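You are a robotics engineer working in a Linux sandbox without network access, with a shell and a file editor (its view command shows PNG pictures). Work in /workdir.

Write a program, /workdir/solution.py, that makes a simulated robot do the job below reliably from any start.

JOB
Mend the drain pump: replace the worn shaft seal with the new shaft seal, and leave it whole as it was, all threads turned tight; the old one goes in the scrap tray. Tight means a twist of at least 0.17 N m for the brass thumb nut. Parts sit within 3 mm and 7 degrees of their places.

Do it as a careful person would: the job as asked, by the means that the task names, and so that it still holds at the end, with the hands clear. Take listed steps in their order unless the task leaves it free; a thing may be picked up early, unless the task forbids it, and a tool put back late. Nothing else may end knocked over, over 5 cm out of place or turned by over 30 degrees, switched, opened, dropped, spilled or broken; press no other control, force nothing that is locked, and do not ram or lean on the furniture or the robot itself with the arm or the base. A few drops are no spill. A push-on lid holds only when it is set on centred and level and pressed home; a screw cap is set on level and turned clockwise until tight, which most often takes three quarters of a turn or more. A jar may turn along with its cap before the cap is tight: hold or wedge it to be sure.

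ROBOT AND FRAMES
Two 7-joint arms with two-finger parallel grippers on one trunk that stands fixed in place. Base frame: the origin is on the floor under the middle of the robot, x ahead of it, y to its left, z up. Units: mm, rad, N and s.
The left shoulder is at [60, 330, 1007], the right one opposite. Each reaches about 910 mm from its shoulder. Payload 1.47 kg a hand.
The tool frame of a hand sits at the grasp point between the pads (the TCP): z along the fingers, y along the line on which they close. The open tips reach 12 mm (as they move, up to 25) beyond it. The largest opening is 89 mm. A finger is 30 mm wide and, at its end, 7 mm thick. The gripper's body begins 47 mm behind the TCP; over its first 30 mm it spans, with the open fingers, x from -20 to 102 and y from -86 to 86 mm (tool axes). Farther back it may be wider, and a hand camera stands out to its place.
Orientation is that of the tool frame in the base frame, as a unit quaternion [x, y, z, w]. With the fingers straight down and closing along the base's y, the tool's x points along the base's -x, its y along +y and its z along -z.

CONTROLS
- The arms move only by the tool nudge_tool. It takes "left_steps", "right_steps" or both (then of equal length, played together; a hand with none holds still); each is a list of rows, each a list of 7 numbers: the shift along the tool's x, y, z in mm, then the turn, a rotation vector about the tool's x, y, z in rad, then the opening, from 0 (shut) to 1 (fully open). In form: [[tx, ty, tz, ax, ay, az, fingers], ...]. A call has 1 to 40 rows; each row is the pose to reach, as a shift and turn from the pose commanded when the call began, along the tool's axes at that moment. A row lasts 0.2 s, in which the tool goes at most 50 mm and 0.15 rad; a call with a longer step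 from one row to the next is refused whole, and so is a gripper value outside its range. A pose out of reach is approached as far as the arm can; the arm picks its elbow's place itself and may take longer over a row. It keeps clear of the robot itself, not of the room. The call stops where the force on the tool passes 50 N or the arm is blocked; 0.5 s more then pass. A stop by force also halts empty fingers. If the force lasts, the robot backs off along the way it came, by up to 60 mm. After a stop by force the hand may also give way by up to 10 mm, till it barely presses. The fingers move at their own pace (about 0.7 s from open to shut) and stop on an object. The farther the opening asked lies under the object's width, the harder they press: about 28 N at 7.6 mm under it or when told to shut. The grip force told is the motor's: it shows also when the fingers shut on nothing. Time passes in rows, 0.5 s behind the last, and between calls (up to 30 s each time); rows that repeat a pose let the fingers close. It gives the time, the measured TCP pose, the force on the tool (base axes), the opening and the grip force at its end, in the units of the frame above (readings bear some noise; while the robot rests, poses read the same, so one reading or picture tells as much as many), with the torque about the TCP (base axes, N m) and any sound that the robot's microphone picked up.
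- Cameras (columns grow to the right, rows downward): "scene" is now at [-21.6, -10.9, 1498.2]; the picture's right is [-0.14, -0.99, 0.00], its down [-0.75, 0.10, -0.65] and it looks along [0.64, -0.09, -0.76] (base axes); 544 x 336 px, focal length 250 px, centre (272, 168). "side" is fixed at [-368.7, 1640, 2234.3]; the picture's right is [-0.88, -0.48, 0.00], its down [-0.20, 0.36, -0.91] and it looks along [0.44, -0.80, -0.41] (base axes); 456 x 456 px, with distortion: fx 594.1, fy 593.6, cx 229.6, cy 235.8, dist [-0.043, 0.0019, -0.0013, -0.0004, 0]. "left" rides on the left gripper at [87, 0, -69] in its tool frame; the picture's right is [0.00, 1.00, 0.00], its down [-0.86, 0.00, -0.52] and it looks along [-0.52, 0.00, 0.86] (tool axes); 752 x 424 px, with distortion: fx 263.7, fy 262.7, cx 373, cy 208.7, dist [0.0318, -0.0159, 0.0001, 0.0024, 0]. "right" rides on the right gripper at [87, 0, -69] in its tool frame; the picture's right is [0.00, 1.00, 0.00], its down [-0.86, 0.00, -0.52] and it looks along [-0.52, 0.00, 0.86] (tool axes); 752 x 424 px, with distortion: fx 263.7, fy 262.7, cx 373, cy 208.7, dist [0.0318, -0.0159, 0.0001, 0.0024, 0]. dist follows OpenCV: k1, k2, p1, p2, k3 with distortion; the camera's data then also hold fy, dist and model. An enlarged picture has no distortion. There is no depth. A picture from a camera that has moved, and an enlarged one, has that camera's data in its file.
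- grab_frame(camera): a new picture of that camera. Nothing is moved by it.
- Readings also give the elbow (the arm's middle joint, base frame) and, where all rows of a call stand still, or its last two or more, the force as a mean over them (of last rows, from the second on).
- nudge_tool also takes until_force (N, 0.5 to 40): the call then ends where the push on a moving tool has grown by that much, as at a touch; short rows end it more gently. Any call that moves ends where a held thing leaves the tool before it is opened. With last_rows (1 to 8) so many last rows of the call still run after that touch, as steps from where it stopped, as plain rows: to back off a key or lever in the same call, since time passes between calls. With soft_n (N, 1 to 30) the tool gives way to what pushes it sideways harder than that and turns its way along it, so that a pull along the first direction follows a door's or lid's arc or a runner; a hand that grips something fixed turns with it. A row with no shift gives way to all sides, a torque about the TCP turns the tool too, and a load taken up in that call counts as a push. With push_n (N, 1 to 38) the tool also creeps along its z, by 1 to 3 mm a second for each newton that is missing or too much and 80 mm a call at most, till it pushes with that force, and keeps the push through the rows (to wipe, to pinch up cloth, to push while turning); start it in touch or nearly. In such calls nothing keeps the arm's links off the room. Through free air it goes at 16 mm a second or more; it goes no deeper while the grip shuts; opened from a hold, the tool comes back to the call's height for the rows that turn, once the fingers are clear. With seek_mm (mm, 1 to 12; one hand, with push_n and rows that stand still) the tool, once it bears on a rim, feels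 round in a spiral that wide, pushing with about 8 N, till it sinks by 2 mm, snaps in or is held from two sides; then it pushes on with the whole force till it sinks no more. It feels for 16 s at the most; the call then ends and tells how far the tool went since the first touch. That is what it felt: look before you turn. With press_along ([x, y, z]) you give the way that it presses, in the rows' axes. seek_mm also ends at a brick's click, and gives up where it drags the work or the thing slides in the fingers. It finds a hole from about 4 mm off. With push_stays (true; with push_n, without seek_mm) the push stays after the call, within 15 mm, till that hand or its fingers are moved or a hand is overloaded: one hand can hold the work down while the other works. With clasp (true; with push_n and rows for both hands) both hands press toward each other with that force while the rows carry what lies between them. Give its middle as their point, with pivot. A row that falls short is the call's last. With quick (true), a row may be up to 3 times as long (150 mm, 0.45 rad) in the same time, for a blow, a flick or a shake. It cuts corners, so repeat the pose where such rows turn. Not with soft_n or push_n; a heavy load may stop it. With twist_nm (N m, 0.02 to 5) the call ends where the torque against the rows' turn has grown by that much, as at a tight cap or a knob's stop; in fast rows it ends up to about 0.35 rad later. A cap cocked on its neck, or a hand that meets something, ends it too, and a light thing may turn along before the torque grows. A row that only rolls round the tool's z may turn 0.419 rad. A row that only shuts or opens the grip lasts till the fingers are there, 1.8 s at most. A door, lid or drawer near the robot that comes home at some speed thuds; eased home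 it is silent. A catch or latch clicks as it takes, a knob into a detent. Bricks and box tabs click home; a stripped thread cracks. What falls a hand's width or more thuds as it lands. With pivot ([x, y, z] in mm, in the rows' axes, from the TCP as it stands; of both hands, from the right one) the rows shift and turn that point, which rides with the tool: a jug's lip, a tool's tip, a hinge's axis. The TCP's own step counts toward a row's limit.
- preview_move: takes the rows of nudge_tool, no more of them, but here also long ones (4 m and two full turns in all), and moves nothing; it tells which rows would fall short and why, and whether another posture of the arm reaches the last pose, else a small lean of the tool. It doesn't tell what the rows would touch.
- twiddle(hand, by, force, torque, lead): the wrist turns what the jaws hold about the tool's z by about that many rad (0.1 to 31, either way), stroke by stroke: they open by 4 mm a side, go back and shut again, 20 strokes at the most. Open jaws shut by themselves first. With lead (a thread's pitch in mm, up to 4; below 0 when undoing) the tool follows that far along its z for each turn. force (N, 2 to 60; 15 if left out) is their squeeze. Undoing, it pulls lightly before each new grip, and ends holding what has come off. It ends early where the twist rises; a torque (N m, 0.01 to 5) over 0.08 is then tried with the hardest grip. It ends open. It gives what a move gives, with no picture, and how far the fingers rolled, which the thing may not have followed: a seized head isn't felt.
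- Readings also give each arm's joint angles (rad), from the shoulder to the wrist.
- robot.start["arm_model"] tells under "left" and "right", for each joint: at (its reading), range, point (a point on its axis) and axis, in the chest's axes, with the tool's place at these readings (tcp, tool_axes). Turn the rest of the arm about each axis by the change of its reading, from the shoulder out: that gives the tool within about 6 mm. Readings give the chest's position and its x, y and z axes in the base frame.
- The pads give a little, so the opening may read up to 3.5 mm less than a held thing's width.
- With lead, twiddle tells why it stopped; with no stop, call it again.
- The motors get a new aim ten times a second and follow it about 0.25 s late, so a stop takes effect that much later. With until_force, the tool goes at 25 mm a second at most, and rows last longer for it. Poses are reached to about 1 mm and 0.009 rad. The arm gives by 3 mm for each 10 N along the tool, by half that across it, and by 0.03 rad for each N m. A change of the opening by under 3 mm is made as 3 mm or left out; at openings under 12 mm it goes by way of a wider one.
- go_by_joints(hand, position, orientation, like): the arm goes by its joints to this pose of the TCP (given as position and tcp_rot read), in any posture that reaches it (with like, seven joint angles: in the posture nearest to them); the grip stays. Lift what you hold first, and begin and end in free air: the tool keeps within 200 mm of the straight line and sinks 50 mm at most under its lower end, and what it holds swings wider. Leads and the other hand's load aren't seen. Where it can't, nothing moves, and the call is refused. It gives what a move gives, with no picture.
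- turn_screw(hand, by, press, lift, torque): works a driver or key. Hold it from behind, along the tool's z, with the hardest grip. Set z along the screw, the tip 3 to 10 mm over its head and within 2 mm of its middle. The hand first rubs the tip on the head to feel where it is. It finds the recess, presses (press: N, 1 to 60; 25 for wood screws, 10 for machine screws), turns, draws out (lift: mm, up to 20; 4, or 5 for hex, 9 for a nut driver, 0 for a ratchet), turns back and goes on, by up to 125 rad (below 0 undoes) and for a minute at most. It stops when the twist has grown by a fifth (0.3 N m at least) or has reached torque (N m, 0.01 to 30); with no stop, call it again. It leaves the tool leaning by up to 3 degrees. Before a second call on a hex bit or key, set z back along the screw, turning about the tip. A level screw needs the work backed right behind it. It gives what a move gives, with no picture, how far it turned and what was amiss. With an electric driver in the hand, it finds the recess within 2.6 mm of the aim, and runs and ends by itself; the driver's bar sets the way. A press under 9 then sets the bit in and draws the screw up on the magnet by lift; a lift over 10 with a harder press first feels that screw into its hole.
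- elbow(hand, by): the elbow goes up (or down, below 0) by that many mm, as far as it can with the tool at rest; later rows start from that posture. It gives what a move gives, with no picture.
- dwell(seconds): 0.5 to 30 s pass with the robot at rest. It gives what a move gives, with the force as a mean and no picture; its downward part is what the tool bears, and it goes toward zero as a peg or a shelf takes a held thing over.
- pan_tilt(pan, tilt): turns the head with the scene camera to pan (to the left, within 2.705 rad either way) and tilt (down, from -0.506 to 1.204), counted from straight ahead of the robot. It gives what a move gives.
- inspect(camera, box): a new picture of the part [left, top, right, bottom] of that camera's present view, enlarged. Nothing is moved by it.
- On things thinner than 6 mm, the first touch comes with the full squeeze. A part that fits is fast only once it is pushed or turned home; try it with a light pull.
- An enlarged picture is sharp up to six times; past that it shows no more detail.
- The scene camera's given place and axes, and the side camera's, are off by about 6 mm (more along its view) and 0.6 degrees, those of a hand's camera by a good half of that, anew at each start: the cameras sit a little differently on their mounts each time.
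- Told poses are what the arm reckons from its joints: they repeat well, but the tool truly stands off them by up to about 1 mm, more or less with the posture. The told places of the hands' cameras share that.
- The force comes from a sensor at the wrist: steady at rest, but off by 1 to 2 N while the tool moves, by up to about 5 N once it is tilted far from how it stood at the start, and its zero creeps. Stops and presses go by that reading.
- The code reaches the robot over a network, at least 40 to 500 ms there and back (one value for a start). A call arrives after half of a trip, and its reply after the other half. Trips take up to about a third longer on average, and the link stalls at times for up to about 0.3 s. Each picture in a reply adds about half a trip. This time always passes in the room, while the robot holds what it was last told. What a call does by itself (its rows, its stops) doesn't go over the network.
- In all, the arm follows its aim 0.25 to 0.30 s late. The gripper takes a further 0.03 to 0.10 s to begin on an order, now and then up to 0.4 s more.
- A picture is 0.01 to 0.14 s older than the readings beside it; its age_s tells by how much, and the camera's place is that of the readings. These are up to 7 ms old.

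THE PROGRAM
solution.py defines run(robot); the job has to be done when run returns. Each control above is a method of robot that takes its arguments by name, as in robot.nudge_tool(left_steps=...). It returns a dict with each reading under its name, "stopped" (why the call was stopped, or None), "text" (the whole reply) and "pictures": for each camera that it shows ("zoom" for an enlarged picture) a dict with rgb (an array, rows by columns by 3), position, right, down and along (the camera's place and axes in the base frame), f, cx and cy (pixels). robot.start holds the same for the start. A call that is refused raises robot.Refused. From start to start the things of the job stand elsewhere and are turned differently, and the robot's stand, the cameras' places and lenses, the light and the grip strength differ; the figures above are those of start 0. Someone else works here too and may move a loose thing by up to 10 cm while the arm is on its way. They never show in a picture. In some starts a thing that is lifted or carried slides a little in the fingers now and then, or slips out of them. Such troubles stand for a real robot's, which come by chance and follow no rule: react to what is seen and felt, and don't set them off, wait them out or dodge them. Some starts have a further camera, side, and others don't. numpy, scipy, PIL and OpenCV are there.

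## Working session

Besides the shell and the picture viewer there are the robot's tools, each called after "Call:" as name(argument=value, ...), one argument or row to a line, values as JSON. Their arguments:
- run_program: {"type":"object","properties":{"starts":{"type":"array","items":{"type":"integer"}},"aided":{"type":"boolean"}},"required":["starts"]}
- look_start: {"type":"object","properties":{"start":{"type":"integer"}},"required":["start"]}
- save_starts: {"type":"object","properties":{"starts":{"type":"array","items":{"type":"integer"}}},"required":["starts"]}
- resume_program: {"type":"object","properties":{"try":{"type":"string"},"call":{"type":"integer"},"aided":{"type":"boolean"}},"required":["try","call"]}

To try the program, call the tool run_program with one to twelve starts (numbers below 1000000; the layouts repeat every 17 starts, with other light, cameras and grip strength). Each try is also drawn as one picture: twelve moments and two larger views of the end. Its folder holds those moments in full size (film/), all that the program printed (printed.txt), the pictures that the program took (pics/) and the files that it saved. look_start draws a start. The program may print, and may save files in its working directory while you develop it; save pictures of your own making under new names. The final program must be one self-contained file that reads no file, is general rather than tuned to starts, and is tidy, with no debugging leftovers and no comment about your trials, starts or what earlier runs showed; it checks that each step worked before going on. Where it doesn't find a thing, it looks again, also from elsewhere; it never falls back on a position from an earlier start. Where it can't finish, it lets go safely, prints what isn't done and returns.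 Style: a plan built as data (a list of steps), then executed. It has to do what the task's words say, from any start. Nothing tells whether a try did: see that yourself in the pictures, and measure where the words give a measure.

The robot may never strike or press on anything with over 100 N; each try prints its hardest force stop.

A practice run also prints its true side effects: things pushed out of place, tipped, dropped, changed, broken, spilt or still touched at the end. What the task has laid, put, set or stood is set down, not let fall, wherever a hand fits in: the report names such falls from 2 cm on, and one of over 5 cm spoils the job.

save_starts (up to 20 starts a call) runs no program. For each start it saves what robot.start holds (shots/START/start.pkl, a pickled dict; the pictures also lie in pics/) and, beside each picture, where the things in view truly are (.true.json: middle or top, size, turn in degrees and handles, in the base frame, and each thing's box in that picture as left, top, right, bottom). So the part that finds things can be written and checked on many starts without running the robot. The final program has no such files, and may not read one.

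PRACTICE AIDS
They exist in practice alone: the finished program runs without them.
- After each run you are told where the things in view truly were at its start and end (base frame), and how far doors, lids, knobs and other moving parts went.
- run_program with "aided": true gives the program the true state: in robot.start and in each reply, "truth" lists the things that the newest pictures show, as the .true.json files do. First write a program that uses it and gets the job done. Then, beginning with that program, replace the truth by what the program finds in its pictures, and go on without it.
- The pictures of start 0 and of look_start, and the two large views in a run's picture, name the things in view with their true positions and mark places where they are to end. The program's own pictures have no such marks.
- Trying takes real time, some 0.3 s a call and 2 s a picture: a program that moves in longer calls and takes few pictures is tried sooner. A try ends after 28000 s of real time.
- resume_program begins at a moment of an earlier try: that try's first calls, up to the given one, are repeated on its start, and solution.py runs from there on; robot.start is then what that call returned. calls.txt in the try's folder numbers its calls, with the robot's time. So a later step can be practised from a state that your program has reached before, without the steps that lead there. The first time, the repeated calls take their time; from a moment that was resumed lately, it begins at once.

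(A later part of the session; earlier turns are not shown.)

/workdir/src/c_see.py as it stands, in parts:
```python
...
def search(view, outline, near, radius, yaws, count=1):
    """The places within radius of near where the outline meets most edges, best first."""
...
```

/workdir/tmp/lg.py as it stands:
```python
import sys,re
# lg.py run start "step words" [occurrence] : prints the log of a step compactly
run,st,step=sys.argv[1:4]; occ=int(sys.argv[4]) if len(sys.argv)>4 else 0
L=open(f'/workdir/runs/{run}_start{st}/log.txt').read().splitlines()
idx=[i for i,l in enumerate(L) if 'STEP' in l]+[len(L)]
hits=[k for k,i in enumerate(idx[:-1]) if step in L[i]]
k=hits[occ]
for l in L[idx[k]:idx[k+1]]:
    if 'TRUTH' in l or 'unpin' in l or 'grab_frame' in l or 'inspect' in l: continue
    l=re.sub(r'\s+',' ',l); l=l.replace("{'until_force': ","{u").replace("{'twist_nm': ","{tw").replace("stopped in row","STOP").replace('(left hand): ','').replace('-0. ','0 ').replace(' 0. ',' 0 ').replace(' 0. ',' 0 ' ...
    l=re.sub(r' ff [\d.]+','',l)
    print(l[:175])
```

Call:
run_program(
  starts=[17,18,24,25,27,12,13,14,15,16,23,21],
  aided=true,
)

```text
start 17: the program ran to its end; ended at 1946 s after 1037 calls; force stops 0; side effects: none; picture: runs/027_start17/film.png
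truly, at the start (base frame, mm): new shaft seal middle [709.0, -82.0, 748.0], turned -113.0 degrees; back plate middle [665.0, 30.0, 798.0], turned -90.0 degrees; pump cover middle [661.0, 30.0, 824.0], turned -90.0 degrees; brass thumb nut middle [720.0, 30.0, 840.0], turned -90.0 degrees; brass thumb nut middle [642.0, 80.0, 840.0], turned -90.0 degrees; brass thumb nut middle [642.0, -20.0, 840.0], turned -90.0 degrees; scrap tray top [519.0, -139.0, 744.0], turned -40.0 degrees; scrap tray middle [519.0, -139.0, 752.0], turned -40.0 degrees; pump kit board middle [620.0, 30.0, 735.0], turned -90.0 degrees; pump motor middle [665.0, 30.0, 792.0], turned -90.0 degrees
truly, at the end (base frame, mm): back plate middle [667.0, 31.0, 798.0], turned -125.0 degrees; impeller middle [667.0, 31.0, 818.0], turned -90.0 degrees; pump cover middle [662.0, 31.0, 824.0], turned -90.0 degrees; impeller cap middle [667.0, 31.0, 835.0], turned -90.0 degrees; brass thumb nut middle [722.0, 31.0, 840.0], turned -90.0 degrees; brass thumb nut middle [643.0, 80.0, 840.0], turned -12.0 degrees; brass thumb nut middle [644.0, -19.0, 840.0], turned -6.0 degrees; worn shaft seal middle [522.0, -139.0, 752.0], turned -111.0 degrees; scrap tray top [520.0, -139.0, 744.0], turned -40.0 degrees; scrap tray middle [520.0, -139.0, 752.0], turned -40.0 degrees
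scrap worn seal: the worn seal slipped out of the fingers
The left nut stands up to a twist of 0.34 N m.
The right nut stands up to a twist of 0.29 N m.
The far nut stands up to a twist of 0.29 N m.
The pump is mended.

start 18: the program ran to its end; ended at 1745 s after 1165 calls; force stops 0; side effects: none; picture: runs/027_start18/film.png
truly, at the start (base frame, mm): new shaft seal middle [612.0, 18.0, 748.0], turned 170.0 degrees; back plate middle [715.0, 130.0, 798.0], turned -90.0 degrees; pump cover middle [711.0, 130.0, 824.0], turned -90.0 degrees; impeller cap middle [715.0, 130.0, 835.0], turned -90.0 degrees; brass thumb nut middle [770.0, 130.0, 840.0], turned -90.0 degrees; brass thumb nut middle [692.0, 180.0, 840.0], turned -90.0 degrees; brass thumb nut middle [692.0, 80.0, 840.0], turned -90.0 degrees; scrap tray top [760.0, -115.0, 744.0], turned -90.0 degrees; pump kit board middle [670.0, 130.0, 735.0], turned -90.0 degrees; pump motor middle [715.0, 130.0, 792.0], turned -90.0 degrees
truly, at the end (base frame, mm): new shaft seal middle [716.0, 129.0, 796.0], turned -161.0 degrees; back plate middle [716.0, 129.0, 798.0], turned -120.0 degrees; impeller middle [716.0, 129.0, 818.0], turned -90.0 degrees; pump cover middle [711.0, 129.0, 824.0], turned -90.0 degrees; impeller cap middle [716.0, 129.0, 835.0], turned -90.0 degrees; brass thumb nut middle [771.0, 129.0, 840.0], turned 7.0 degrees; brass thumb nut middle [693.0, 179.0, 840.0], turned -32.0 degrees; brass thumb nut middle [693.0, 79.0, 840.0], turned -6.0 degrees; worn shaft seal middle [761.0, -115.0, 752.0], turned -105.0 degrees; scrap tray top [761.0, -116.0, 744.0], turned -90.0 degrees
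take off impeller: the impeller slipped out of the fingers
take off worn seal: the worn seal slipped out of the fingers
The left nut stands up to a twist of 0.32 N m.
The right nut stands up to a twist of 0.28 N m.
The far nut stands up to a twist of 0.30 N m.
The pump is mended.

start 24: the program ran to its end; ended at 1566 s after 1006 calls; force stops 0; side effects: none; picture: runs/027_start24/film.png
truly, at the start (base frame, mm): new shaft seal middle [546.0, -116.0, 748.0], turned -10.0 degrees; back plate middle [715.0, 130.0, 798.0], turned -90.0 degrees; pump cover middle [711.0, 130.0, 824.0], turned -90.0 degrees; brass thumb nut middle [770.0, 130.0, 840.0], turned -90.0 degrees; brass thumb nut middle [692.0, 180.0, 840.0], turned -90.0 degrees; brass thumb nut middle [692.0, 80.0, 840.0], turned -90.0 degrees; scrap tray top [667.0, -80.0, 744.0], turned -103.0 degrees; pump kit board middle [670.0, 130.0, 735.0], turned -90.0 degrees; pump motor middle [715.0, 130.0, 792.0], turned -90.0 degrees
truly, at the end (base frame, mm): new shaft seal middle [716.0, 131.0, 796.0], turned -10.0 degrees; back plate middle [716.0, 131.0, 798.0], turned -120.0 degrees; impeller middle [716.0, 131.0, 818.0], turned -90.0 degrees; pump cover middle [712.0, 130.0, 824.0], turned -90.0 degrees; impeller cap middle [716.0, 131.0, 835.0], turned -89.0 degrees; brass thumb nut middle [771.0, 131.0, 840.0], turned -32.0 degrees; brass thumb nut middle [693.0, 180.0, 840.0], turned -14.0 degrees; brass thumb nut middle [693.0, 81.0, 840.0], turned 3.0 degrees; worn shaft seal middle [667.0, -79.0, 752.0], turned -114.0 degrees; scrap tray top [668.0, -80.0, 744.0], turned -103.0 degrees
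The left nut stands up to a twist of 0.28 N m.
The right nut stands up to a twist of 0.29 N m.
The far nut stands up to a twist of 0.29 N m.
The pump is mended.

start 25: the program ran to its end; ended at 1711 s after 880 calls; force stops 0; side effects: none; picture: runs/027_start25/film.png
truly, at the start (base frame, mm): new shaft seal middle [557.0, -3.0, 748.0], turned 0.0 degrees; back plate middle [665.0, 130.0, 798.0], turned -90.0 degrees; pump cover middle [661.0, 130.0, 824.0], turned -90.0 degrees; brass thumb nut middle [720.0, 130.0, 840.0], turned -90.0 degrees; brass thumb nut middle [642.0, 180.0, 840.0], turned -90.0 degrees; brass thumb nut middle [642.0, 80.0, 840.0], turned -90.0 degrees; scrap tray top [605.0, -106.0, 744.0], turned -166.0 degrees; scrap tray middle [605.0, -106.0, 752.0], turned -166.0 degrees
truly, at the end (base frame, mm): new shaft seal middle [666.0, 130.0, 796.0], turned 0.0 degrees; back plate middle [666.0, 130.0, 798.0], turned -120.0 degrees; impeller middle [666.0, 130.0, 818.0], turned -90.0 degrees; pump cover middle [662.0, 130.0, 824.0], turned -90.0 degrees; impeller cap middle [666.0, 130.0, 835.0], turned -90.0 degrees; brass thumb nut middle [721.0, 130.0, 840.0], turned -11.0 degrees; brass thumb nut middle [643.0, 180.0, 840.0], turned -39.0 degrees; brass thumb nut middle [643.0, 80.0, 840.0], turned -18.0 degrees; worn shaft seal middle [606.0, -106.0, 752.0], turned -136.0 degrees; scrap tray top [606.0, -106.0, 744.0], turned -166.0 degrees; pump kit board middle [621.0, 130.0, 735.0], turned -90.0 degrees; scrap tray middle [606.0, -106.0, 752.0], turned -166.0 degrees; pump motor middle [666.0, 130.0, 792.0], turned -90.0 degrees
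The left nut stands up to a twist of 0.28 N m.
The right nut stands up to a twist of 0.29 N m.
The far nut stands up to a twist of 0.31 N m.
The pump is mended.

start 27: the program ran to its end; ended at 1609 s after 872 calls; force stops 0; side effects: none; picture: runs/027_start27/film.png
truly, at the start (base frame, mm): new shaft seal middle [538.0, 88.0, 748.0], turned 118.0 degrees; back plate middle [665.0, 130.0, 798.0], turned -90.0 degrees; pump cover middle [661.0, 130.0, 824.0], turned -90.0 degrees; brass thumb nut middle [720.0, 130.0, 840.0], turned -90.0 degrees; brass thumb nut middle [642.0, 180.0, 840.0], turned -90.0 degrees; brass thumb nut middle [642.0, 80.0, 840.0], turned -90.0 degrees; scrap tray top [509.0, -137.0, 744.0], turned -65.0 degrees; scrap tray middle [509.0, -137.0, 752.0], turned -65.0 degrees
truly, at the end (base frame, mm): new shaft seal middle [666.0, 129.0, 796.0], turned 178.0 degrees; back plate middle [666.0, 129.0, 798.0], turned -120.0 degrees; impeller middle [666.0, 129.0, 818.0], turned -90.0 degrees; pump cover middle [662.0, 129.0, 824.0], turned -90.0 degrees; impeller cap middle [666.0, 129.0, 835.0], turned -90.0 degrees; brass thumb nut middle [721.0, 129.0, 840.0], turned -6.0 degrees; brass thumb nut middle [643.0, 179.0, 840.0], turned -39.0 degrees; brass thumb nut middle [643.0, 80.0, 840.0], turned -10.0 degrees; worn shaft seal middle [510.0, -138.0, 752.0], turned -90.0 degrees; scrap tray top [510.0, -137.0, 744.0], turned -65.0 degrees; scrap tray middle [510.0, -137.0, 752.0], turned -65.0 degrees; pump kit board middle [621.0, 130.0, 735.0], turned -90.0 degrees; pump motor middle [666.0, 129.0, 792.0], turned -90.0 degrees
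The left nut stands up to a twist of 0.31 N m.
The right nut stands up to a twist of 0.29 N m.
The far nut stands up to a twist of 0.34 N m.
The pump is mended.

start 12: the program ran to its end; ended at 1527 s after 975 calls; force stops 0; side effects: none; picture: runs/027_start12/film.png
truly, at the start (base frame, mm): new shaft seal middle [545.0, -184.0, 748.0], turned 42.0 degrees; back plate middle [665.0, 30.0, 798.0], turned -90.0 degrees; pump cover middle [661.0, 30.0, 824.0], turned -90.0 degrees; brass thumb nut middle [720.0, 30.0, 840.0], turned -90.0 degrees; brass thumb nut middle [642.0, 80.0, 840.0], turned -90.0 degrees; brass thumb nut middle [642.0, -20.0, 840.0], turned -90.0 degrees; scrap tray top [710.0, -215.0, 744.0], turned -90.0 degrees; pump kit board middle [620.0, 30.0, 735.0], turned -90.0 degrees; pump motor middle [665.0, 30.0, 792.0], turned -90.0 degrees; scrap tray middle [710.0, -215.0, 752.0], turned -90.0 degrees
truly, at the end (base frame, mm): new shaft seal middle [666.0, 31.0, 796.0], turned 76.0 degrees; back plate middle [666.0, 31.0, 798.0], turned -120.0 degrees; impeller middle [666.0, 31.0, 818.0], turned -91.0 degrees; pump cover middle [662.0, 31.0, 824.0], turned -91.0 degrees; impeller cap middle [666.0, 31.0, 835.0], turned -91.0 degrees; brass thumb nut middle [721.0, 31.0, 840.0], turned -79.0 degrees; brass thumb nut middle [644.0, 81.0, 840.0], turned -49.0 degrees; brass thumb nut middle [643.0, -18.0, 840.0], turned 3.0 degrees; worn shaft seal middle [710.0, -214.0, 752.0], turned -116.0 degrees; scrap tray top [711.0, -215.0, 744.0], turned -90.0 degrees; scrap tray middle [711.0, -215.0, 752.0], turned -90.0 degrees
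The left nut stands up to a twist of 0.32 N m.
The right nut stands up to a twist of 0.28 N m.
The far nut stands up to a twist of 0.32 N m.
The pump is mended.

start 13: the program ran to its end; ended at 1622 s after 1082 calls; force stops 0; side effects: none; picture: runs/027_start13/film.png
truly, at the start (base frame, mm): new shaft seal middle [728.0, 6.0, 748.0], turned -95.0 degrees; back plate middle [715.0, 130.0, 798.0], turned -90.0 degrees; pump cover middle [711.0, 130.0, 824.0], turned -90.0 degrees; brass thumb nut middle [770.0, 130.0, 840.0], turned -90.0 degrees; brass thumb nut middle [692.0, 180.0, 840.0], turned -90.0 degrees; brass thumb nut middle [692.0, 80.0, 840.0], turned -90.0 degrees; scrap tray top [625.0, -92.0, 744.0], turned -96.0 degrees; scrap tray middle [625.0, -92.0, 752.0], turned -96.0 degrees; pump kit board middle [670.0, 130.0, 735.0], turned -90.0 degrees
truly, at the end (base frame, mm): new shaft seal middle [716.0, 130.0, 796.0], turned -96.0 degrees; back plate middle [716.0, 129.0, 798.0], turned -120.0 degrees; impeller middle [716.0, 130.0, 818.0], turned -90.0 degrees; pump cover middle [712.0, 129.0, 824.0], turned -90.0 degrees; impeller cap middle [716.0, 130.0, 835.0], turned -89.0 degrees; brass thumb nut middle [771.0, 130.0, 840.0], turned -13.0 degrees; brass thumb nut middle [693.0, 180.0, 840.0], turned -35.0 degrees; brass thumb nut middle [693.0, 80.0, 840.0], turned 18.0 degrees; worn shaft seal middle [626.0, -93.0, 752.0], turned -86.0 degrees; scrap tray top [626.0, -92.0, 744.0], turned -96.0 degrees
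put on cover: the cover slipped out of the fingers
The left nut stands up to a twist of 0.29 N m.
The right nut stands up to a twist of 0.28 N m.
The far nut stands up to a twist of 0.33 N m.
The pump is mended.

start 14: the program ran to its end; ended at 1610 s after 857 calls; force stops 0; side effects: none; picture: runs/027_start14/film.png
truly, at the start (base frame, mm): new shaft seal middle [487.0, 159.0, 748.0], turned -143.0 degrees; back plate middle [615.0, 180.0, 798.0], turned -90.0 degrees; pump cover middle [611.0, 180.0, 824.0], turned -90.0 degrees; brass thumb nut middle [670.0, 180.0, 840.0], turned -90.0 degrees; brass thumb nut middle [592.0, 230.0, 840.0], turned -90.0 degrees; brass thumb nut middle [592.0, 130.0, 840.0], turned -90.0 degrees; scrap tray top [499.0, -89.0, 744.0], turned 27.0 degrees; scrap tray middle [499.0, -89.0, 752.0], turned 27.0 degrees
truly, at the end (base frame, mm): back plate middle [617.0, 179.0, 798.0], turned -120.0 degrees; impeller middle [617.0, 179.0, 818.0], turned -90.0 degrees; pump cover middle [612.0, 178.0, 824.0], turned -90.0 degrees; impeller cap middle [617.0, 179.0, 835.0], turned -91.0 degrees; brass thumb nut middle [672.0, 179.0, 840.0], turned 1.0 degrees; brass thumb nut middle [594.0, 229.0, 840.0], turned -20.0 degrees; brass thumb nut middle [594.0, 129.0, 840.0], turned -4.0 degrees; worn shaft seal middle [502.0, -89.0, 752.0], turned -90.0 degrees; scrap tray top [500.0, -89.0, 744.0], turned 27.0 degrees; pump kit board middle [571.0, 180.0, 735.0], turned -90.0 degrees; pump motor middle [617.0, 179.0, 792.0], turned -90.0 degrees; scrap tray middle [500.0, -89.0, 752.0], turned 27.0 degrees
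The left nut stands up to a twist of 0.32 N m.
The right nut stands up to a twist of 0.28 N m.
The far nut stands up to a twist of 0.27 N m.
The pump is mended.

start 15: the program ran to its end; ended at 2095 s after 1292 calls; force stops 0; side effects: none; picture: runs/027_start15/film.png
truly, at the start (base frame, mm): new shaft seal middle [599.0, -188.0, 748.0], turned 72.0 degrees; back plate middle [715.0, 80.0, 798.0], turned -90.0 degrees; pump cover middle [711.0, 80.0, 824.0], turned -90.0 degrees; brass thumb nut middle [770.0, 80.0, 840.0], turned -90.0 degrees; brass thumb nut middle [692.0, 130.0, 840.0], turned -90.0 degrees; brass thumb nut middle [692.0, 30.0, 840.0], turned -90.0 degrees; scrap tray top [704.0, -113.0, 744.0], turned 83.0 degrees; scrap tray middle [704.0, -113.0, 752.0], turned 83.0 degrees; pump kit board middle [670.0, 80.0, 735.0], turned -90.0 degrees; pump motor middle [715.0, 80.0, 792.0], turned -90.0 degrees
truly, at the end (base frame, mm): new shaft seal middle [717.0, 80.0, 796.0], turned -24.0 degrees; back plate middle [717.0, 80.0, 798.0], turned -90.0 degrees; impeller middle [717.0, 80.0, 818.0], turned -90.0 degrees; pump cover middle [713.0, 80.0, 824.0], turned -90.0 degrees; impeller cap middle [717.0, 80.0, 835.0], turned 53.0 degrees; brass thumb nut middle [772.0, 81.0, 840.0], turned 51.0 degrees; brass thumb nut middle [693.0, 130.0, 840.0], turned -38.0 degrees; brass thumb nut middle [694.0, 30.0, 840.0], turned 1.0 degrees; worn shaft seal middle [705.0, -113.0, 752.0], turned -107.0 degrees; scrap tray top [705.0, -113.0, 744.0], turned 83.0 degrees
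take off cap: the cap slipped out of the fingers
put on cap: the cap slipped out of the fingers
The left nut stands up to a twist of 0.28 N m.
The right nut stands up to a twist of 0.28 N m.
The far nut stands up to a twist of 0.30 N m.
The pump is mended.

start 16: the program ran to its end; ended at 1458 s after 925 calls; force stops 0; side effects: none; picture: runs/027_start16/film.png
truly, at the start (base frame, mm): new shaft seal middle [497.0, -136.0, 748.0], turned -12.0 degrees; back plate middle [665.0, 80.0, 798.0], turned -90.0 degrees; pump cover middle [661.0, 80.0, 824.0], turned -90.0 degrees; brass thumb nut middle [720.0, 80.0, 840.0], turned -90.0 degrees; brass thumb nut middle [642.0, 130.0, 840.0], turned -90.0 degrees; brass thumb nut middle [642.0, 30.0, 840.0], turned -90.0 degrees; scrap tray top [636.0, -118.0, 744.0], turned -145.0 degrees; scrap tray middle [636.0, -118.0, 752.0], turned -145.0 degrees; pump kit board middle [620.0, 80.0, 735.0], turned -90.0 degrees; pump motor middle [665.0, 80.0, 792.0], turned -90.0 degrees
truly, at the end (base frame, mm): new shaft seal middle [665.0, 81.0, 796.0], turned -13.0 degrees; back plate middle [665.0, 81.0, 798.0], turned -120.0 degrees; impeller middle [665.0, 81.0, 818.0], turned -90.0 degrees; pump cover middle [660.0, 81.0, 824.0], turned -90.0 degrees; impeller cap middle [665.0, 81.0, 835.0], turned -102.0 degrees; brass thumb nut middle [720.0, 81.0, 840.0], turned 5.0 degrees; brass thumb nut middle [642.0, 131.0, 840.0], turned -3.0 degrees; brass thumb nut middle [641.0, 31.0, 840.0], turned 4.0 degrees; worn shaft seal middle [637.0, -118.0, 752.0], turned -180.0 degrees; scrap tray top [636.0, -118.0, 744.0], turned -145.0 degrees; scrap tray middle [636.0, -118.0, 752.0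], turned -145.0 degrees
take off cap: the cap slipped out of the fingers
The left nut stands up to a twist of 0.37 N m.
The right nut stands up to a twist of 0.29 N m.
The far nut stands up to a twist of 0.28 N m.
The pump is mended.

start 23: the program ran to its end; ended at 1613 s after 1058 calls; force stops 0; side effects: none; picture: runs/027_start23/film.png
truly, at the start (base frame, mm): new shaft seal middle [430.0, -271.0, 748.0], turned -57.0 degrees; back plate middle [615.0, -20.0, 798.0], turned -90.0 degrees; pump cover middle [610.0, -20.0, 824.0], turned -90.0 degrees; brass thumb nut middle [670.0, -20.0, 840.0], turned -90.0 degrees; brass thumb nut middle [592.0, 30.0, 840.0], turned -90.0 degrees; brass thumb nut middle [592.0, -70.0, 840.0], turned -90.0 degrees; scrap tray top [555.0, -178.0, 744.0], turned -90.0 degrees; scrap tray middle [555.0, -178.0, 752.0], turned -90.0 degrees; pump motor middle [615.0, -20.0, 792.0], turned -90.0 degrees; pump kit board middle [570.0, -20.0, 735.0], turned -90.0 degrees
truly, at the end (base frame, mm): back plate middle [618.0, -20.0, 798.0], turned -120.0 degrees; impeller middle [617.0, -20.0, 818.0], turned -180.0 degrees; pump cover middle [613.0, -20.0, 824.0], turned -90.0 degrees; impeller cap middle [617.0, -20.0, 836.0], turned -90.0 degrees; brass thumb nut middle [672.0, -20.0, 840.0], turned 5.0 degrees; brass thumb nut middle [594.0, 30.0, 840.0], turned -46.0 degrees; brass thumb nut middle [594.0, -70.0, 840.0], turned -7.0 degrees; worn shaft seal middle [558.0, -178.0, 752.0], turned -104.0 degrees; scrap tray top [556.0, -178.0, 744.0], turned -90.0 degrees; scrap tray middle [556.0, -178.0, 752.0], turned -90.0 degrees
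put on impeller: the impeller slipped out of the fingers
The left nut stands up to a twist of 0.28 N m.
The right nut stands up to a twist of 0.28 N m.
The far nut stands up to a twist of 0.31 N m.
The pump is mended.

start 21: the program ran to its end; ended at 1364 s after 868 calls; force stops 0; side effects: none; picture: runs/027_start21/film.png
truly, at the start (base frame, mm): new shaft seal middle [456.0, -100.0, 748.0], turned -143.0 degrees; back plate middle [615.0, 130.0, 798.0], turned -90.0 degrees; pump cover middle [611.0, 130.0, 824.0], turned -90.0 degrees; brass thumb nut middle [670.0, 130.0, 840.0], turned -90.0 degrees; brass thumb nut middle [592.0, 180.0, 840.0], turned -90.0 degrees; brass thumb nut middle [592.0, 80.0, 840.0], turned -90.0 degrees; scrap tray top [591.0, -61.0, 744.0], turned 125.0 degrees; scrap tray middle [591.0, -61.0, 752.0], turned 125.0 degrees; pump kit board middle [570.0, 130.0, 735.0], turned -90.0 degrees; pump motor middle [615.0, 130.0, 792.0], turned -90.0 degrees
truly, at the end (base frame, mm): back plate middle [617.0, 130.0, 798.0], turned -120.0 degrees; impeller middle [617.0, 130.0, 818.0], turned -90.0 degrees; pump cover middle [613.0, 130.0, 824.0], turned -90.0 degrees; impeller cap middle [617.0, 130.0, 835.0], turned -90.0 degrees; brass thumb nut middle [672.0, 130.0, 840.0], turned -5.0 degrees; brass thumb nut middle [594.0, 180.0, 840.0], turned -36.0 degrees; brass thumb nut middle [593.0, 81.0, 840.0], turned -3.0 degrees; worn shaft seal middle [592.0, -61.0, 752.0], turned -75.0 degrees; scrap tray top [592.0, -61.0, 744.0], turned 125.0 degrees; pump motor middle [617.0, 130.0, 792.0], turned -90.0 degrees; pump kit board middle [571.0, 130.0, 735.0], turned -90.0 degrees
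The left nut stands up to a twist of 0.31 N m.
The right nut stands up to a twist of 0.30 N m.
The far nut stands up to a twist of 0.28 N m.
The pump is mended.
```

```bash
cd /workdir; for s in 21 15; do echo == $s; grep -E "STEP|TRUTH" runs/027_start$s/log.txt | python3 -c "
import sys,re
last=None;step=''
for l in sys.stdin:
    if 'STEP' in l: step=l.strip(); continue
    m=re.search(r'back plate (\[.*?\]) y(\S+) t(\S+?)[;\n]',l)
    if m and m.groups()!=last: print(step,m.groups()); last=m.groups()
"; done; python3 tmp/lg.py 027 23 "put on cap" | tail -32 | cut -c1-220; grep -c . runs/027_start23/printed.txt; ls runs/027_start23
```

```text
== 21
10.0 STEP find pump call 4 ('[615, 130, 798]', '-90', '0')
378.6 STEP take off cover call 192 ('[616, 130, 798]', '-90', '0')
571.0 STEP take off worn seal call 329 ('[568, 270, 750]', '-90', '0')
761.5 STEP put on back plate call 468 ('[616, 130, 864]', '-120', '0')
793.5 STEP put on impeller call 495 ('[617, 130, 798]', '-119', '0')
869.1 STEP put on cap call 557 ('[616, 130, 798]', '-120', '0')
921.0 STEP put on cover call 600 ('[617, 130, 798]', '-120', '0')
== 15
10.2 STEP find pump call 4 ('[715, 80, 798]', '-90', '0')
889.0 STEP take off back plate call 509 ('[716, 80, 798]', '-90', '0')
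939.7 STEP take off worn seal call 542 ('[665, 219, 750]', '-90', '0')
1156.8 STEP put on back plate call 692 ('[716, 80, 864]', '-90', '0')
1193.0 STEP put on impeller call 721 ('[716, 80, 798]', '-90', '0')
1266.7 STEP put on cap call 778 ('[717, 80, 798]', '-90', '0')
 1127.0 #762 l 2 [0.12 0.21 5.17 0 0 0 0] p [616.8 -19.3 868.3] F [0.07 -0.1 -0.1] Tz -0.01 w 18.1 RF -0 roll 26 q [43 44 -17 71 13 67] 
 1128.5 #763 l 4 [0.02 0 9.05 0 0 0 0] {u'3'} p [617.1 -19.5 858.9] F [0.47 -0.6 0.3] Tz -0.01 w 18.1 RF -0 roll 26 q [43 45 -17 72 13 65] 
 1129.8 #764 l 4 [0.02 0 8. 0 0 0 0] {u'3'} p [617.3 -19.3 856.6] F [0.07 -0.2 0.7] Tz -0.01 w 18.1 RF -0 roll 26 q [43 45 -17 72 13 65] STOP 3 F changed by as much as w
 1131.0 #765 l 3 [0. 0 1.5 0 0 0 0] p [617.4 -19.3 856.6] F [0.4 -0.09 2.6] Tz -0.01 w 18.1 RF -0 roll 26 q [43 45 -17 72 13 65] 
 1132.3 #766 l 3 [0.15 0.03 4.5 0 0 0 0] p [617.8 -19.9 856.7] F [-1.54 1.24 8.24] Tz -0.01 w 18.1 RF -0 roll 26 q [43 45 -17 72 13 65] 
 1133.5 #767 l 3 [-0.53 -0.44 4.5 0 0 0 0] p [617.7 -19.9 856.6] F [-2.55 2.26 12.99] Tz -0.02 w 18.1 RF -0 roll 26 q [43 45 -17 72 13 64] 
 1134.8 #768 l 3 [-0.88 -0.8 3.34 0 0 0 0] p [617.6 -19.8 856.5] F [-2.42 1.7 17.28] Tz -0.01 w 18.1 RF -0 roll 26 q [43 44 -17 73 13 64] 
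 1136.2 #769 l 4 [2.19 1.33 -13.74 0 0 0 0] p [617.7 -19.7 856.8] F [0.07 0.04 1.62] Tz -0.01 w 18.1 RF -0 roll 26 q [43 45 -17 72 13 65] 
 1137.7 #770 l 3 [0. 0 0 0 0 0 0.36] p [617.7 -19.7 856.8] F [0.11 0.06 0.47] Tz -0.01 w 32.1 RF -0 roll 26 q [43 45 -17 72 13 65] heard: snap
 1138.9 #771 l 2 [-0.07 0 -34.7 0 0 0 0.36] p [617.4 -19.5 891.2] F [0.07 0 0] Tz -0.01 w 32.1 RF -0 roll 26 q [43 43 -17 69 12 70] 
 1138.9 > press_home cap 1.40
 1138.9 > touch_top [616.44 -19.85 841.2] 11.40 5 6 22
 1138.9 < lean [616.44 -19.85 841.2] 891.20 6 3 = 0
 1140.0 #772 l 2 [-1.11 0.12 0 0 0 0 0.07] p [616.5 -20.1 891.3] F [0.17 0.3 0.2] Tz -0.01 w 6.4 RF -0 roll 26 q [43 43 -17 69 12 70] 
 1141.0 #773 l 2 [-0.01 -0.06 13.9 0 0 0 0.07] p [615.8 -19.9 877.1] F [0.07 0 0.1] Tz -0.02 w 6.4 RF -0 roll 26 q [43 43 -17 71 12 68] 
 1142.3 #774 l 3 [0. 0 0 0 0 0 0.07] p [615.9 -19.8 877.1] F [0.07 0.1 0.27] Tz -0.02 w 6.4 RF -0 roll 26 q [43 43 -17 71 12 68] 
 1144.1 #775 l 7 [0.01 0 16.35 0 0 0 0.07] {u'3'} p [616.3 -19.8 867.4] F [-0.3 0.2 0.53] Tz -0.01 w 6.4 RF -0 roll 26 q [43 44 -16 72 12 66] STOP 6 F changed by as much as w
 1145.3 #776 l 3 [0. 0 1.5 0 0 0 0.07] p [616.3 -19.8 867.3] F [-0.48 0.34 1.88] Tz -0.02 w 6.4 RF -0 roll 26 q [43 44 -16 72 12 66] 
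 1146.6 #777 l 3 [-0.16 -0.12 4.5 0 0 0 0.07] p [616.4 -19.9 867.2] F [-3.67 2.23 8.98] Tz -0.01 w 6.4 RF -0 roll 26 q [43 44 -16 72 12 66] 
 1147.9 #778 l 3 [-1.27 -0.79 4.5 0 0 0 0.07] p [616.3 -19.8 867.1] F [-3.92 1.9 13.47] Tz -0.01 w 6.4 RF -0 roll 26 q [43 44 -16 72 12 66] 
 1149.2 #779 l 3 [-1.36 -0.68 4.5 0 0 0 0.07] p [616.1 -19.7 867.] F [-3.5 2.43 18.88] Tz -0.02 w 6.4 RF -0 roll 26 q [43 43 -16 73 12 65] 
 1150.4 #780 l 3 [-1.22 -0.86 2.08 0 0 0 0.07] p [616. -19.6 866.9] F [-1.99 1.09 20.67] Tz -0.01 w 6.4 RF -0 roll 26 q [43 43 -16 74 12 64] 
 1151.6 #781 l 3 [-0.69 -0.39 1. 0 0 0 0.07] p [615.9 -19.6 866.9] F [-0.18 0.61 20.83] Tz -0.01 w 6.4 RF -0 roll 26 q [43 43 -17 74 12 64] 
 1152.9 #782 l 3 [-0.06 -0.21 1. 0 0 0 0.07] p [615.9 -19.6 866.9] F [-0.77 0.93 22.16] Tz -0.01 w 6.4 RF -0 roll 26 q [43 43 -17 74 12 64] 
 1152.9 < touch_top [616.44 -19.85 841.2] 11.40 5 6 22 = 0.98
 1154.1 #783 l 3 [-0.26 -0.33 4.5 0 0 0 0.07] p [615.9 -19.5 866.9] F [-3.48 1.63 27.26] Tz 0.0 w 6.4 RF -0 roll 26 q [43 43 -16 74 12 64] 
 1155.4 #784 l 3 [-1.21 -0.58 1.16 0 0 0 0.07] p [615.8 -19.4 866.9] F [-2.31 1.22 28.09] Tz -0.01 w 6.4 RF -0 roll 26 q [43 42 -16 75 12 63] 
 1156.6 #785 l 3 [-0.8 -0.43 4.5 0 0 0 0.07] p [615.6 -19.5 866.9] F [-3.61 2.37 34.18] Tz -0.01 w 6.4 RF -0 roll 26 q [43 42 -16 75 12 63] 
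 1157.8 #786 l 3 [-1.26 -0.84 1.21 0 0 0 0.07] p [615.5 -19.2 866.9] F [0.25 0.2 34.22] Tz -0.01 w 6.9 RF -0 roll 26 q [43 42 -16 76 12 62] 
 1159.1 #787 l 3 [0.09 -0.07 1.19 0 0 0 0.07] p [615.5 -19.2 866.9] F [-1.99 0.85 36.04] Tz 0.0 w 6.9 RF -0 roll 26 q [43 42 -16 76 12 62] 
 1160.9 #788 l 6 [7.42 4.63 -31.15 0 0 0 0.07] p [615.7 -19.3 867.4] F [1.08 -1.12 2.73] Tz -0.02 w 6.4 RF -0 roll 26 q [43 44 -16 72 12 66] 
 1162.0 #789 l 2 [-0.02 0 -24.3 0 0 0 0.07] p [615.3 -18.5 891.8] F [0 -0.1 0.03] Tz -0.02 w 6.4 RF -0 roll 27 q [42 42 -16 70 12 69] 
5
calls.txt
film
film.png
log.txt
pics
printed.txt
solution.py
states.txt
```

```bash
cd /workdir; cat src/b_kit.py; python3 - <<'EOF'
import json
t=json.load(open('shots/0/pics/000_scene.true.json'))
print({k:v for k,v in t.items() if k!='things'})
for x in t['things']: print(x)
EOF
```

```text
# ---------------------------------------------------------------- the kit
# An outline is an array of edge points: x, y, z from the thing's foot, the
# outward normal, and 1 where the edge shows only on the side facing the camera.

def ring(radius, z, middle=(0, 0), near_side=False):
    count = int(np.clip(3 * radius, 16, 72))
    return np.array([[*(heading(a) * radius + [*middle, z]), *heading(a), near_side]
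                     for a in np.linspace(0, 360, count, endpoint=False)])


def spokes(angles, offset, span, z, count):
    """Straight edges that lie offset from the axis, one facing each of the angles."""
    return np.array([[*(heading(a) * offset + heading(a + 90) * t + z * UP), *heading(a), False]
                     for a in angles for t in np.linspace(*span, count)])


def outline_of(*edges):
    return np.vstack(edges)


# Colour tests; each channel is given as a share of the same channel of the board's wood.

def is_yellow(r, g, b):
    return g > 0.75 * r + 0.3 * b


def is_brassy(r, g, b):
    return is_yellow(r, g, b) | ((b < 0.82 * r) & (g > 0.8 * r)) | (g > 1.12)


def is_red(r, g, b):
    return g < 0.72 * r


def is_brown(r, g, b):
    return (g > 0.6 * r) & (g < 0.91 * r) & (b < r)


def is_pale(r, g, b):
    return (b > 1.2 * r) & (b < 1.65 * r) & (g > 1.1)


def is_white_or_blue(r, g, b):
    return (b > 1.2 * r) & ((b > 1.35) | (b > 2.9 * r))


def is_dark(r, g, b):
    return (r < 0.5) & (b > 1.2 * r) & (b < 2 * r)


def block(radius, top, middle=(0, 0), half=(0, 0)):
    """Room that a thing takes up to a height: all within radius of a rectangle, or of a point."""
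    return (*middle, *half, radius, top)


@dataclass
class Kind:
    outline: np.ndarray   # its edges when upright
    tubes: list           # its round shape, as a stack of (bore radius, radius, from, to)
    colour: object
    radius: float         # of all of it
    seat: float           # height of its foot above the board when in the pump
    mouth: float          # the same where it is caught if offered off-centre
    width: float          # between the jaws
    opening: float        # to come down round it
    tips: float           # height of the finger tips above its foot when gripped upright
    waist: float          # height on its axis at which it is gripped when it lies anyhow
    period: float = 0.0   # turn after which it fits again; 0 if it is round
    straddle: float = 0.0  # a push fit is pressed home by the finger tips at this opening
    extras: tuple = ()    # blocks that stand out from its round shape

    @property
    def height(self):
        return self.tubes[-1][3]

    @property
    def girth(self):
        return max(tube[1] for tube in self.tubes)

    @property
    def slack(self):
        """How far it can slide down in the fingers and still be held."""
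        return self.height - self.tips

    @property
    def small(self):
        return self.girth < 20

    @property
    def blocks(self):
        return [block(radius, top) for _, radius, _, top in self.tubes] + list(self.extras)

    def along(self, pose, height):
        return pose.middle + (height - self.height / 2) * pose.axis

    def underside(self, pose):
        """The height of its lowest point."""
        sine = np.linalg.norm(pose.axis[:2])
        return min(self.along(pose, z)[2] - radius * sine for _, radius, *ends in self.tubes for z in ends)


SQUARE = (0, 90, 180, 270)
VANES = range(0, 360, 45)
STUDS = {"left nut": (-23.0, 50.0), "right nut": (-23.0, -50.0), "far nut": (55.0, 0.0)}
BASE_TOP, FLANGE_TOP, STUD_TOP, PUMP_TOP = 8.0, 48.0, 104.0, 114.0
PITCH = 1.0
TRAY_FLOOR, TRAY_RIM, TRAY_SIZE = 4.0, 24.0, (120.0, 100.0)
BOARD = (-215.0, 125.0, -330.0, 330.0)   # its x and y limits round the pump

SEAL = outline_of(ring(13, 16), ring(5.75, 16), ring(12.3, 0, near_side=True))
NUT = Kind(outline_of(ring(12.15, 16), ring(3.25, 16)), [(4.25, 7.5, 0, 5), (3, 12.3, 5, 16)], is_brassy,
           radius=12.5, seat=92, mouth=STUD_TOP, width=24.6, opening=34, tips=2.5, waist=10.5)
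KINDS = {
    **dict.fromkeys(STUDS, NUT),
    "cover": Kind(outline_of(ring(46, 38), ring(17, 60), ring(12.9, 60),
                             *[ring(r, 38, stud) for stud in STUDS.values() for r in (3.5, 7.9)]),
                  [(40, 46, 0, 35), (12.9, 46, 35, 38), (12.9, 17, 38, 60)], is_pale,
                  radius=78, seat=54, mouth=STUD_TOP, width=34, opening=50, tips=42.5, waist=47, period=360,
                  extras=(block(4, 34, (-50, -25), (20, 8)), *[block(9, 38, stud) for stud in STUDS.values()])),
    "cap": Kind(outline_of(ring(8.85, 13), ring(8.3, 0, near_side=True)),
                [(4.5, 8.8, 0, 10), (0, 8.8, 10, 13)], is_red,
                radius=9, seat=88, mouth=98, width=18, opening=32, tips=1.8, waist=6.5, straddle=6),
    "impeller": Kind(outline_of(ring(28, 2.5), ring(11, 20), spokes(SQUARE, 4.2, (-3, 3), 20, 4),
                                spokes(VANES, 1.2, (15, 26), 14, 4), spokes(VANES, 1.2, (-15, -26), 14, 4)),
                     [(4.3, 28, 0, 3), (4.3, 11, 3, 20)], is_yellow,
                     radius=28, seat=68, mouth=97.8, width=55.8, opening=70, tips=2, waist=3,
                     period=90, straddle=12, extras=(block(28, 15),)),
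    "back plate": Kind(outline_of(ring(46, 6), ring(21, 20), ring(5.8, 20), ring(46, 0, near_side=True)),
                       [(14, 46, 0, 6), (5.8, 21, 6, 20)], is_dark,
                       radius=46, seat=48, mouth=79, width=42, opening=57, tips=9, waist=13),
    **{name: Kind(SEAL, [(5.75, 12.9, 0, 12), (5.75, 13, 12, 16)], colour,
                  radius=13, seat=48, mouth=98, width=25.7, opening=42, tips=7, waist=8, straddle=16)
       for name, colour in (("worn seal", is_brown), ("new seal", is_white_or_blue))},
}

MOTOR = outline_of(spokes(SQUARE, 78, (-72, 72), BASE_TOP, 24), ring(65.3, FLANGE_TOP))
OPEN_PUMP = outline_of(MOTOR, *[ring(2.2, STUD_TOP, stud) for stud in STUDS.values()])
PUMP_DRUM = outline_of(ring(46, 92), ring(17, PUMP_TOP), ring(12.9, PUMP_TOP))
WHOLE_PUMP = outline_of(MOTOR, PUMP_DRUM, *[ring(r, 108, stud) for stud in STUDS.values() for r in (3.25, 12.15)])

PUMP_BLOCKS = [block(1, BASE_TOP, half=(78, 78)), block(66, FLANGE_TOP), block(7, 98),
               *[block(6, STUD_TOP, stud) for stud in STUDS.values()]]
TRAY_BLOCKS = [*[block(4, TRAY_RIM, (0, y), (58, 0)) for y in (-48, 48)],
               *[block(4, TRAY_RIM, (x, 0), (0, 48)) for x in (-58, 58)]]


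def distances(points, bulk):
    """The level distance from each point to each of the placed blocks."""
    x, y, yaw, half_x, half_y, radius, _ = bulk.T
    own = (points[:, :1] - x + 1j * (points[:, 1:2] - y)) * np.exp(-1j * np.radians(yaw))
    return np.hypot(np.maximum(abs(own.real) - half_x, 0), np.maximum(abs(own.imag) - half_y, 0)) - radius
{'time_s': 0.0}
{'name': 'new shaft seal', 'centre': [709.0, -82.0, 748.0], 'size': [26.0, 26.0, 16.0], 'yaw': -113.0, 'tilt': 0, 'foot_top_z': [740.0, 756.0], 'box': [261, 149, 268, 156]}
{'name': 'back plate', 'centre': [665.0, 30.0, 798.0], 'size': [92.0, 92.0, 20.0], 'yaw': -90.0, 'tilt': 0, 'foot_top_z': [788.0, 808.0]}
{'name': 'pump cover', 'centre': [661.0, 30.0, 824.0], 'size': [116.0, 135.0, 60.0], 'yaw': -90.0, 'tilt': 0, 'foot_top_z': [794.0, 854.0], 'box': [221, 138, 252, 167]}
{'name': 'brass thumb nut', 'centre': [720.0, 30.0, 840.0], 'size': [25.0, 25.0, 16.0], 'yaw': -90.0, 'tilt': 0, 'foot_top_z': [832.0, 848.0], 'box': [232, 133, 238, 139]}
{'name': 'brass thumb nut', 'centre': [642.0, 80.0, 840.0], 'size': [25.0, 25.0, 16.0], 'yaw': -90.0, 'tilt': 0, 'foot_top_z': [832.0, 848.0], 'box': [219, 148, 226, 155]}
{'name': 'brass thumb nut', 'centre': [642.0, -20.0, 840.0], 'size': [25.0, 25.0, 16.0], 'yaw': -90.0, 'tilt': 0, 'foot_top_z': [832.0, 848.0], 'box': [246, 145, 253, 152]}
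{'name': 'scrap tray', 'top': [519.0, -139.0, 744.0], 'size': [108.0, 88.0], 'yaw': -40.0}
{'name': 'scrap tray', 'centre': [519.0, -139.0, 752.0], 'size': [120.0, 100.0, 24.0], 'yaw': -40.0, 'tilt': 0, 'foot_top_z': [740.0, 764.0], 'box': [266, 169, 305, 204]}
{'name': 'pump kit board', 'centre': [620.0, 30.0, 735.0], 'size': [660.0, 340.0, 10.0], 'yaw': -90.0, 'tilt': 0, 'foot_top_z': [730.0, 740.0], 'box': [144, 136, 333, 222]}
{'name': 'pump motor', 'centre': [665.0, 30.0, 792.0], 'size': [156.0, 156.0, 104.0], 'yaw': -90.0, 'tilt': 0, 'foot_top_z': [740.0, 844.0], 'box': [219, 148, 260, 181]}
```

```bash
cd /workdir; for s in 17 18 24 25 27 12 13 14 15 16 23 21; do echo "== $s: $(grep -E '< touch_top' runs/027_start$s/log.txt | awk '{printf "%s ", $NF}') | snaps: $(grep -c 'heard: snap' runs/027_start$s/log.txt) $(grep -o 'heard:.*' runs/027_start$s/log.txt | sort | uniq -c | tr '\n' ';' | tr -s ' ')"; done; python3 tmp/lg.py 027 23 "put on impeller" | grep -A28 "> offer" | tail -30| cut -c1-160
```

```text
== 17: 0.35 0.00 0.00 0.08 -0.10 0.00 -1.17  | snaps: 1  1 heard: pop; 1 heard: snap;
== 18: 2.96 0.00 0.00 -0.22 -0.10 0.10 -1.83  | snaps: 1  1 heard: pop; 1 heard: snap; 1 heard: thud;
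== 24: 0.24 0.10 23.00 -0.02 -0.10 0.20 -1.43  | snaps: 1  1 heard: pop; 1 heard: snap;
== 25: 4.98 -0.20 -0.30 1.08 -0.30 0.10 0.10  | snaps: 1  1 heard: pop; 1 heard: snap;
== 27: 0.96 0.10 0.10 0.28 -0.20 0.30 0.30  | snaps: 1  1 heard: pop; 1 heard: snap;
== 12: -3.79 -0.30 0.00 0.68 -0.30 -0.10 -1.42  | snaps: 1  1 heard: pop; 1 heard: snap;
== 13: 1.46 -0.20 0.00 -0.02 -0.10 0.00 -1.83  | snaps: 1  1 heard: pop; 1 heard: snap;
== 14: -0.20 -0.30 -0.40 -0.32 -0.50 -0.20 -0.20  | snaps: 1  1 heard: pop; 1 heard: snap;
== 15: -4.89 0.10 -0.10 0.88 -0.20 0.20 -1.33  | snaps: 1  1 heard: pop; 1 heard: snap; 2 heard: thud;
== 16: 3.71 -0.10 0.00 -0.02 0.00 0.20 0.00  | snaps: 1  1 heard: pop; 1 heard: snap;
== 23: 6.83 -0.10 -0.40 0.98 -0.20 -0.10 0.00  | snaps: 1  1 heard: pop; 1 heard: snap;
== 21: 3.10 0.00 0.00 0.18 0.00 0.20 0.00  | snaps: 1  1 heard: pop; 1 heard: snap;
```

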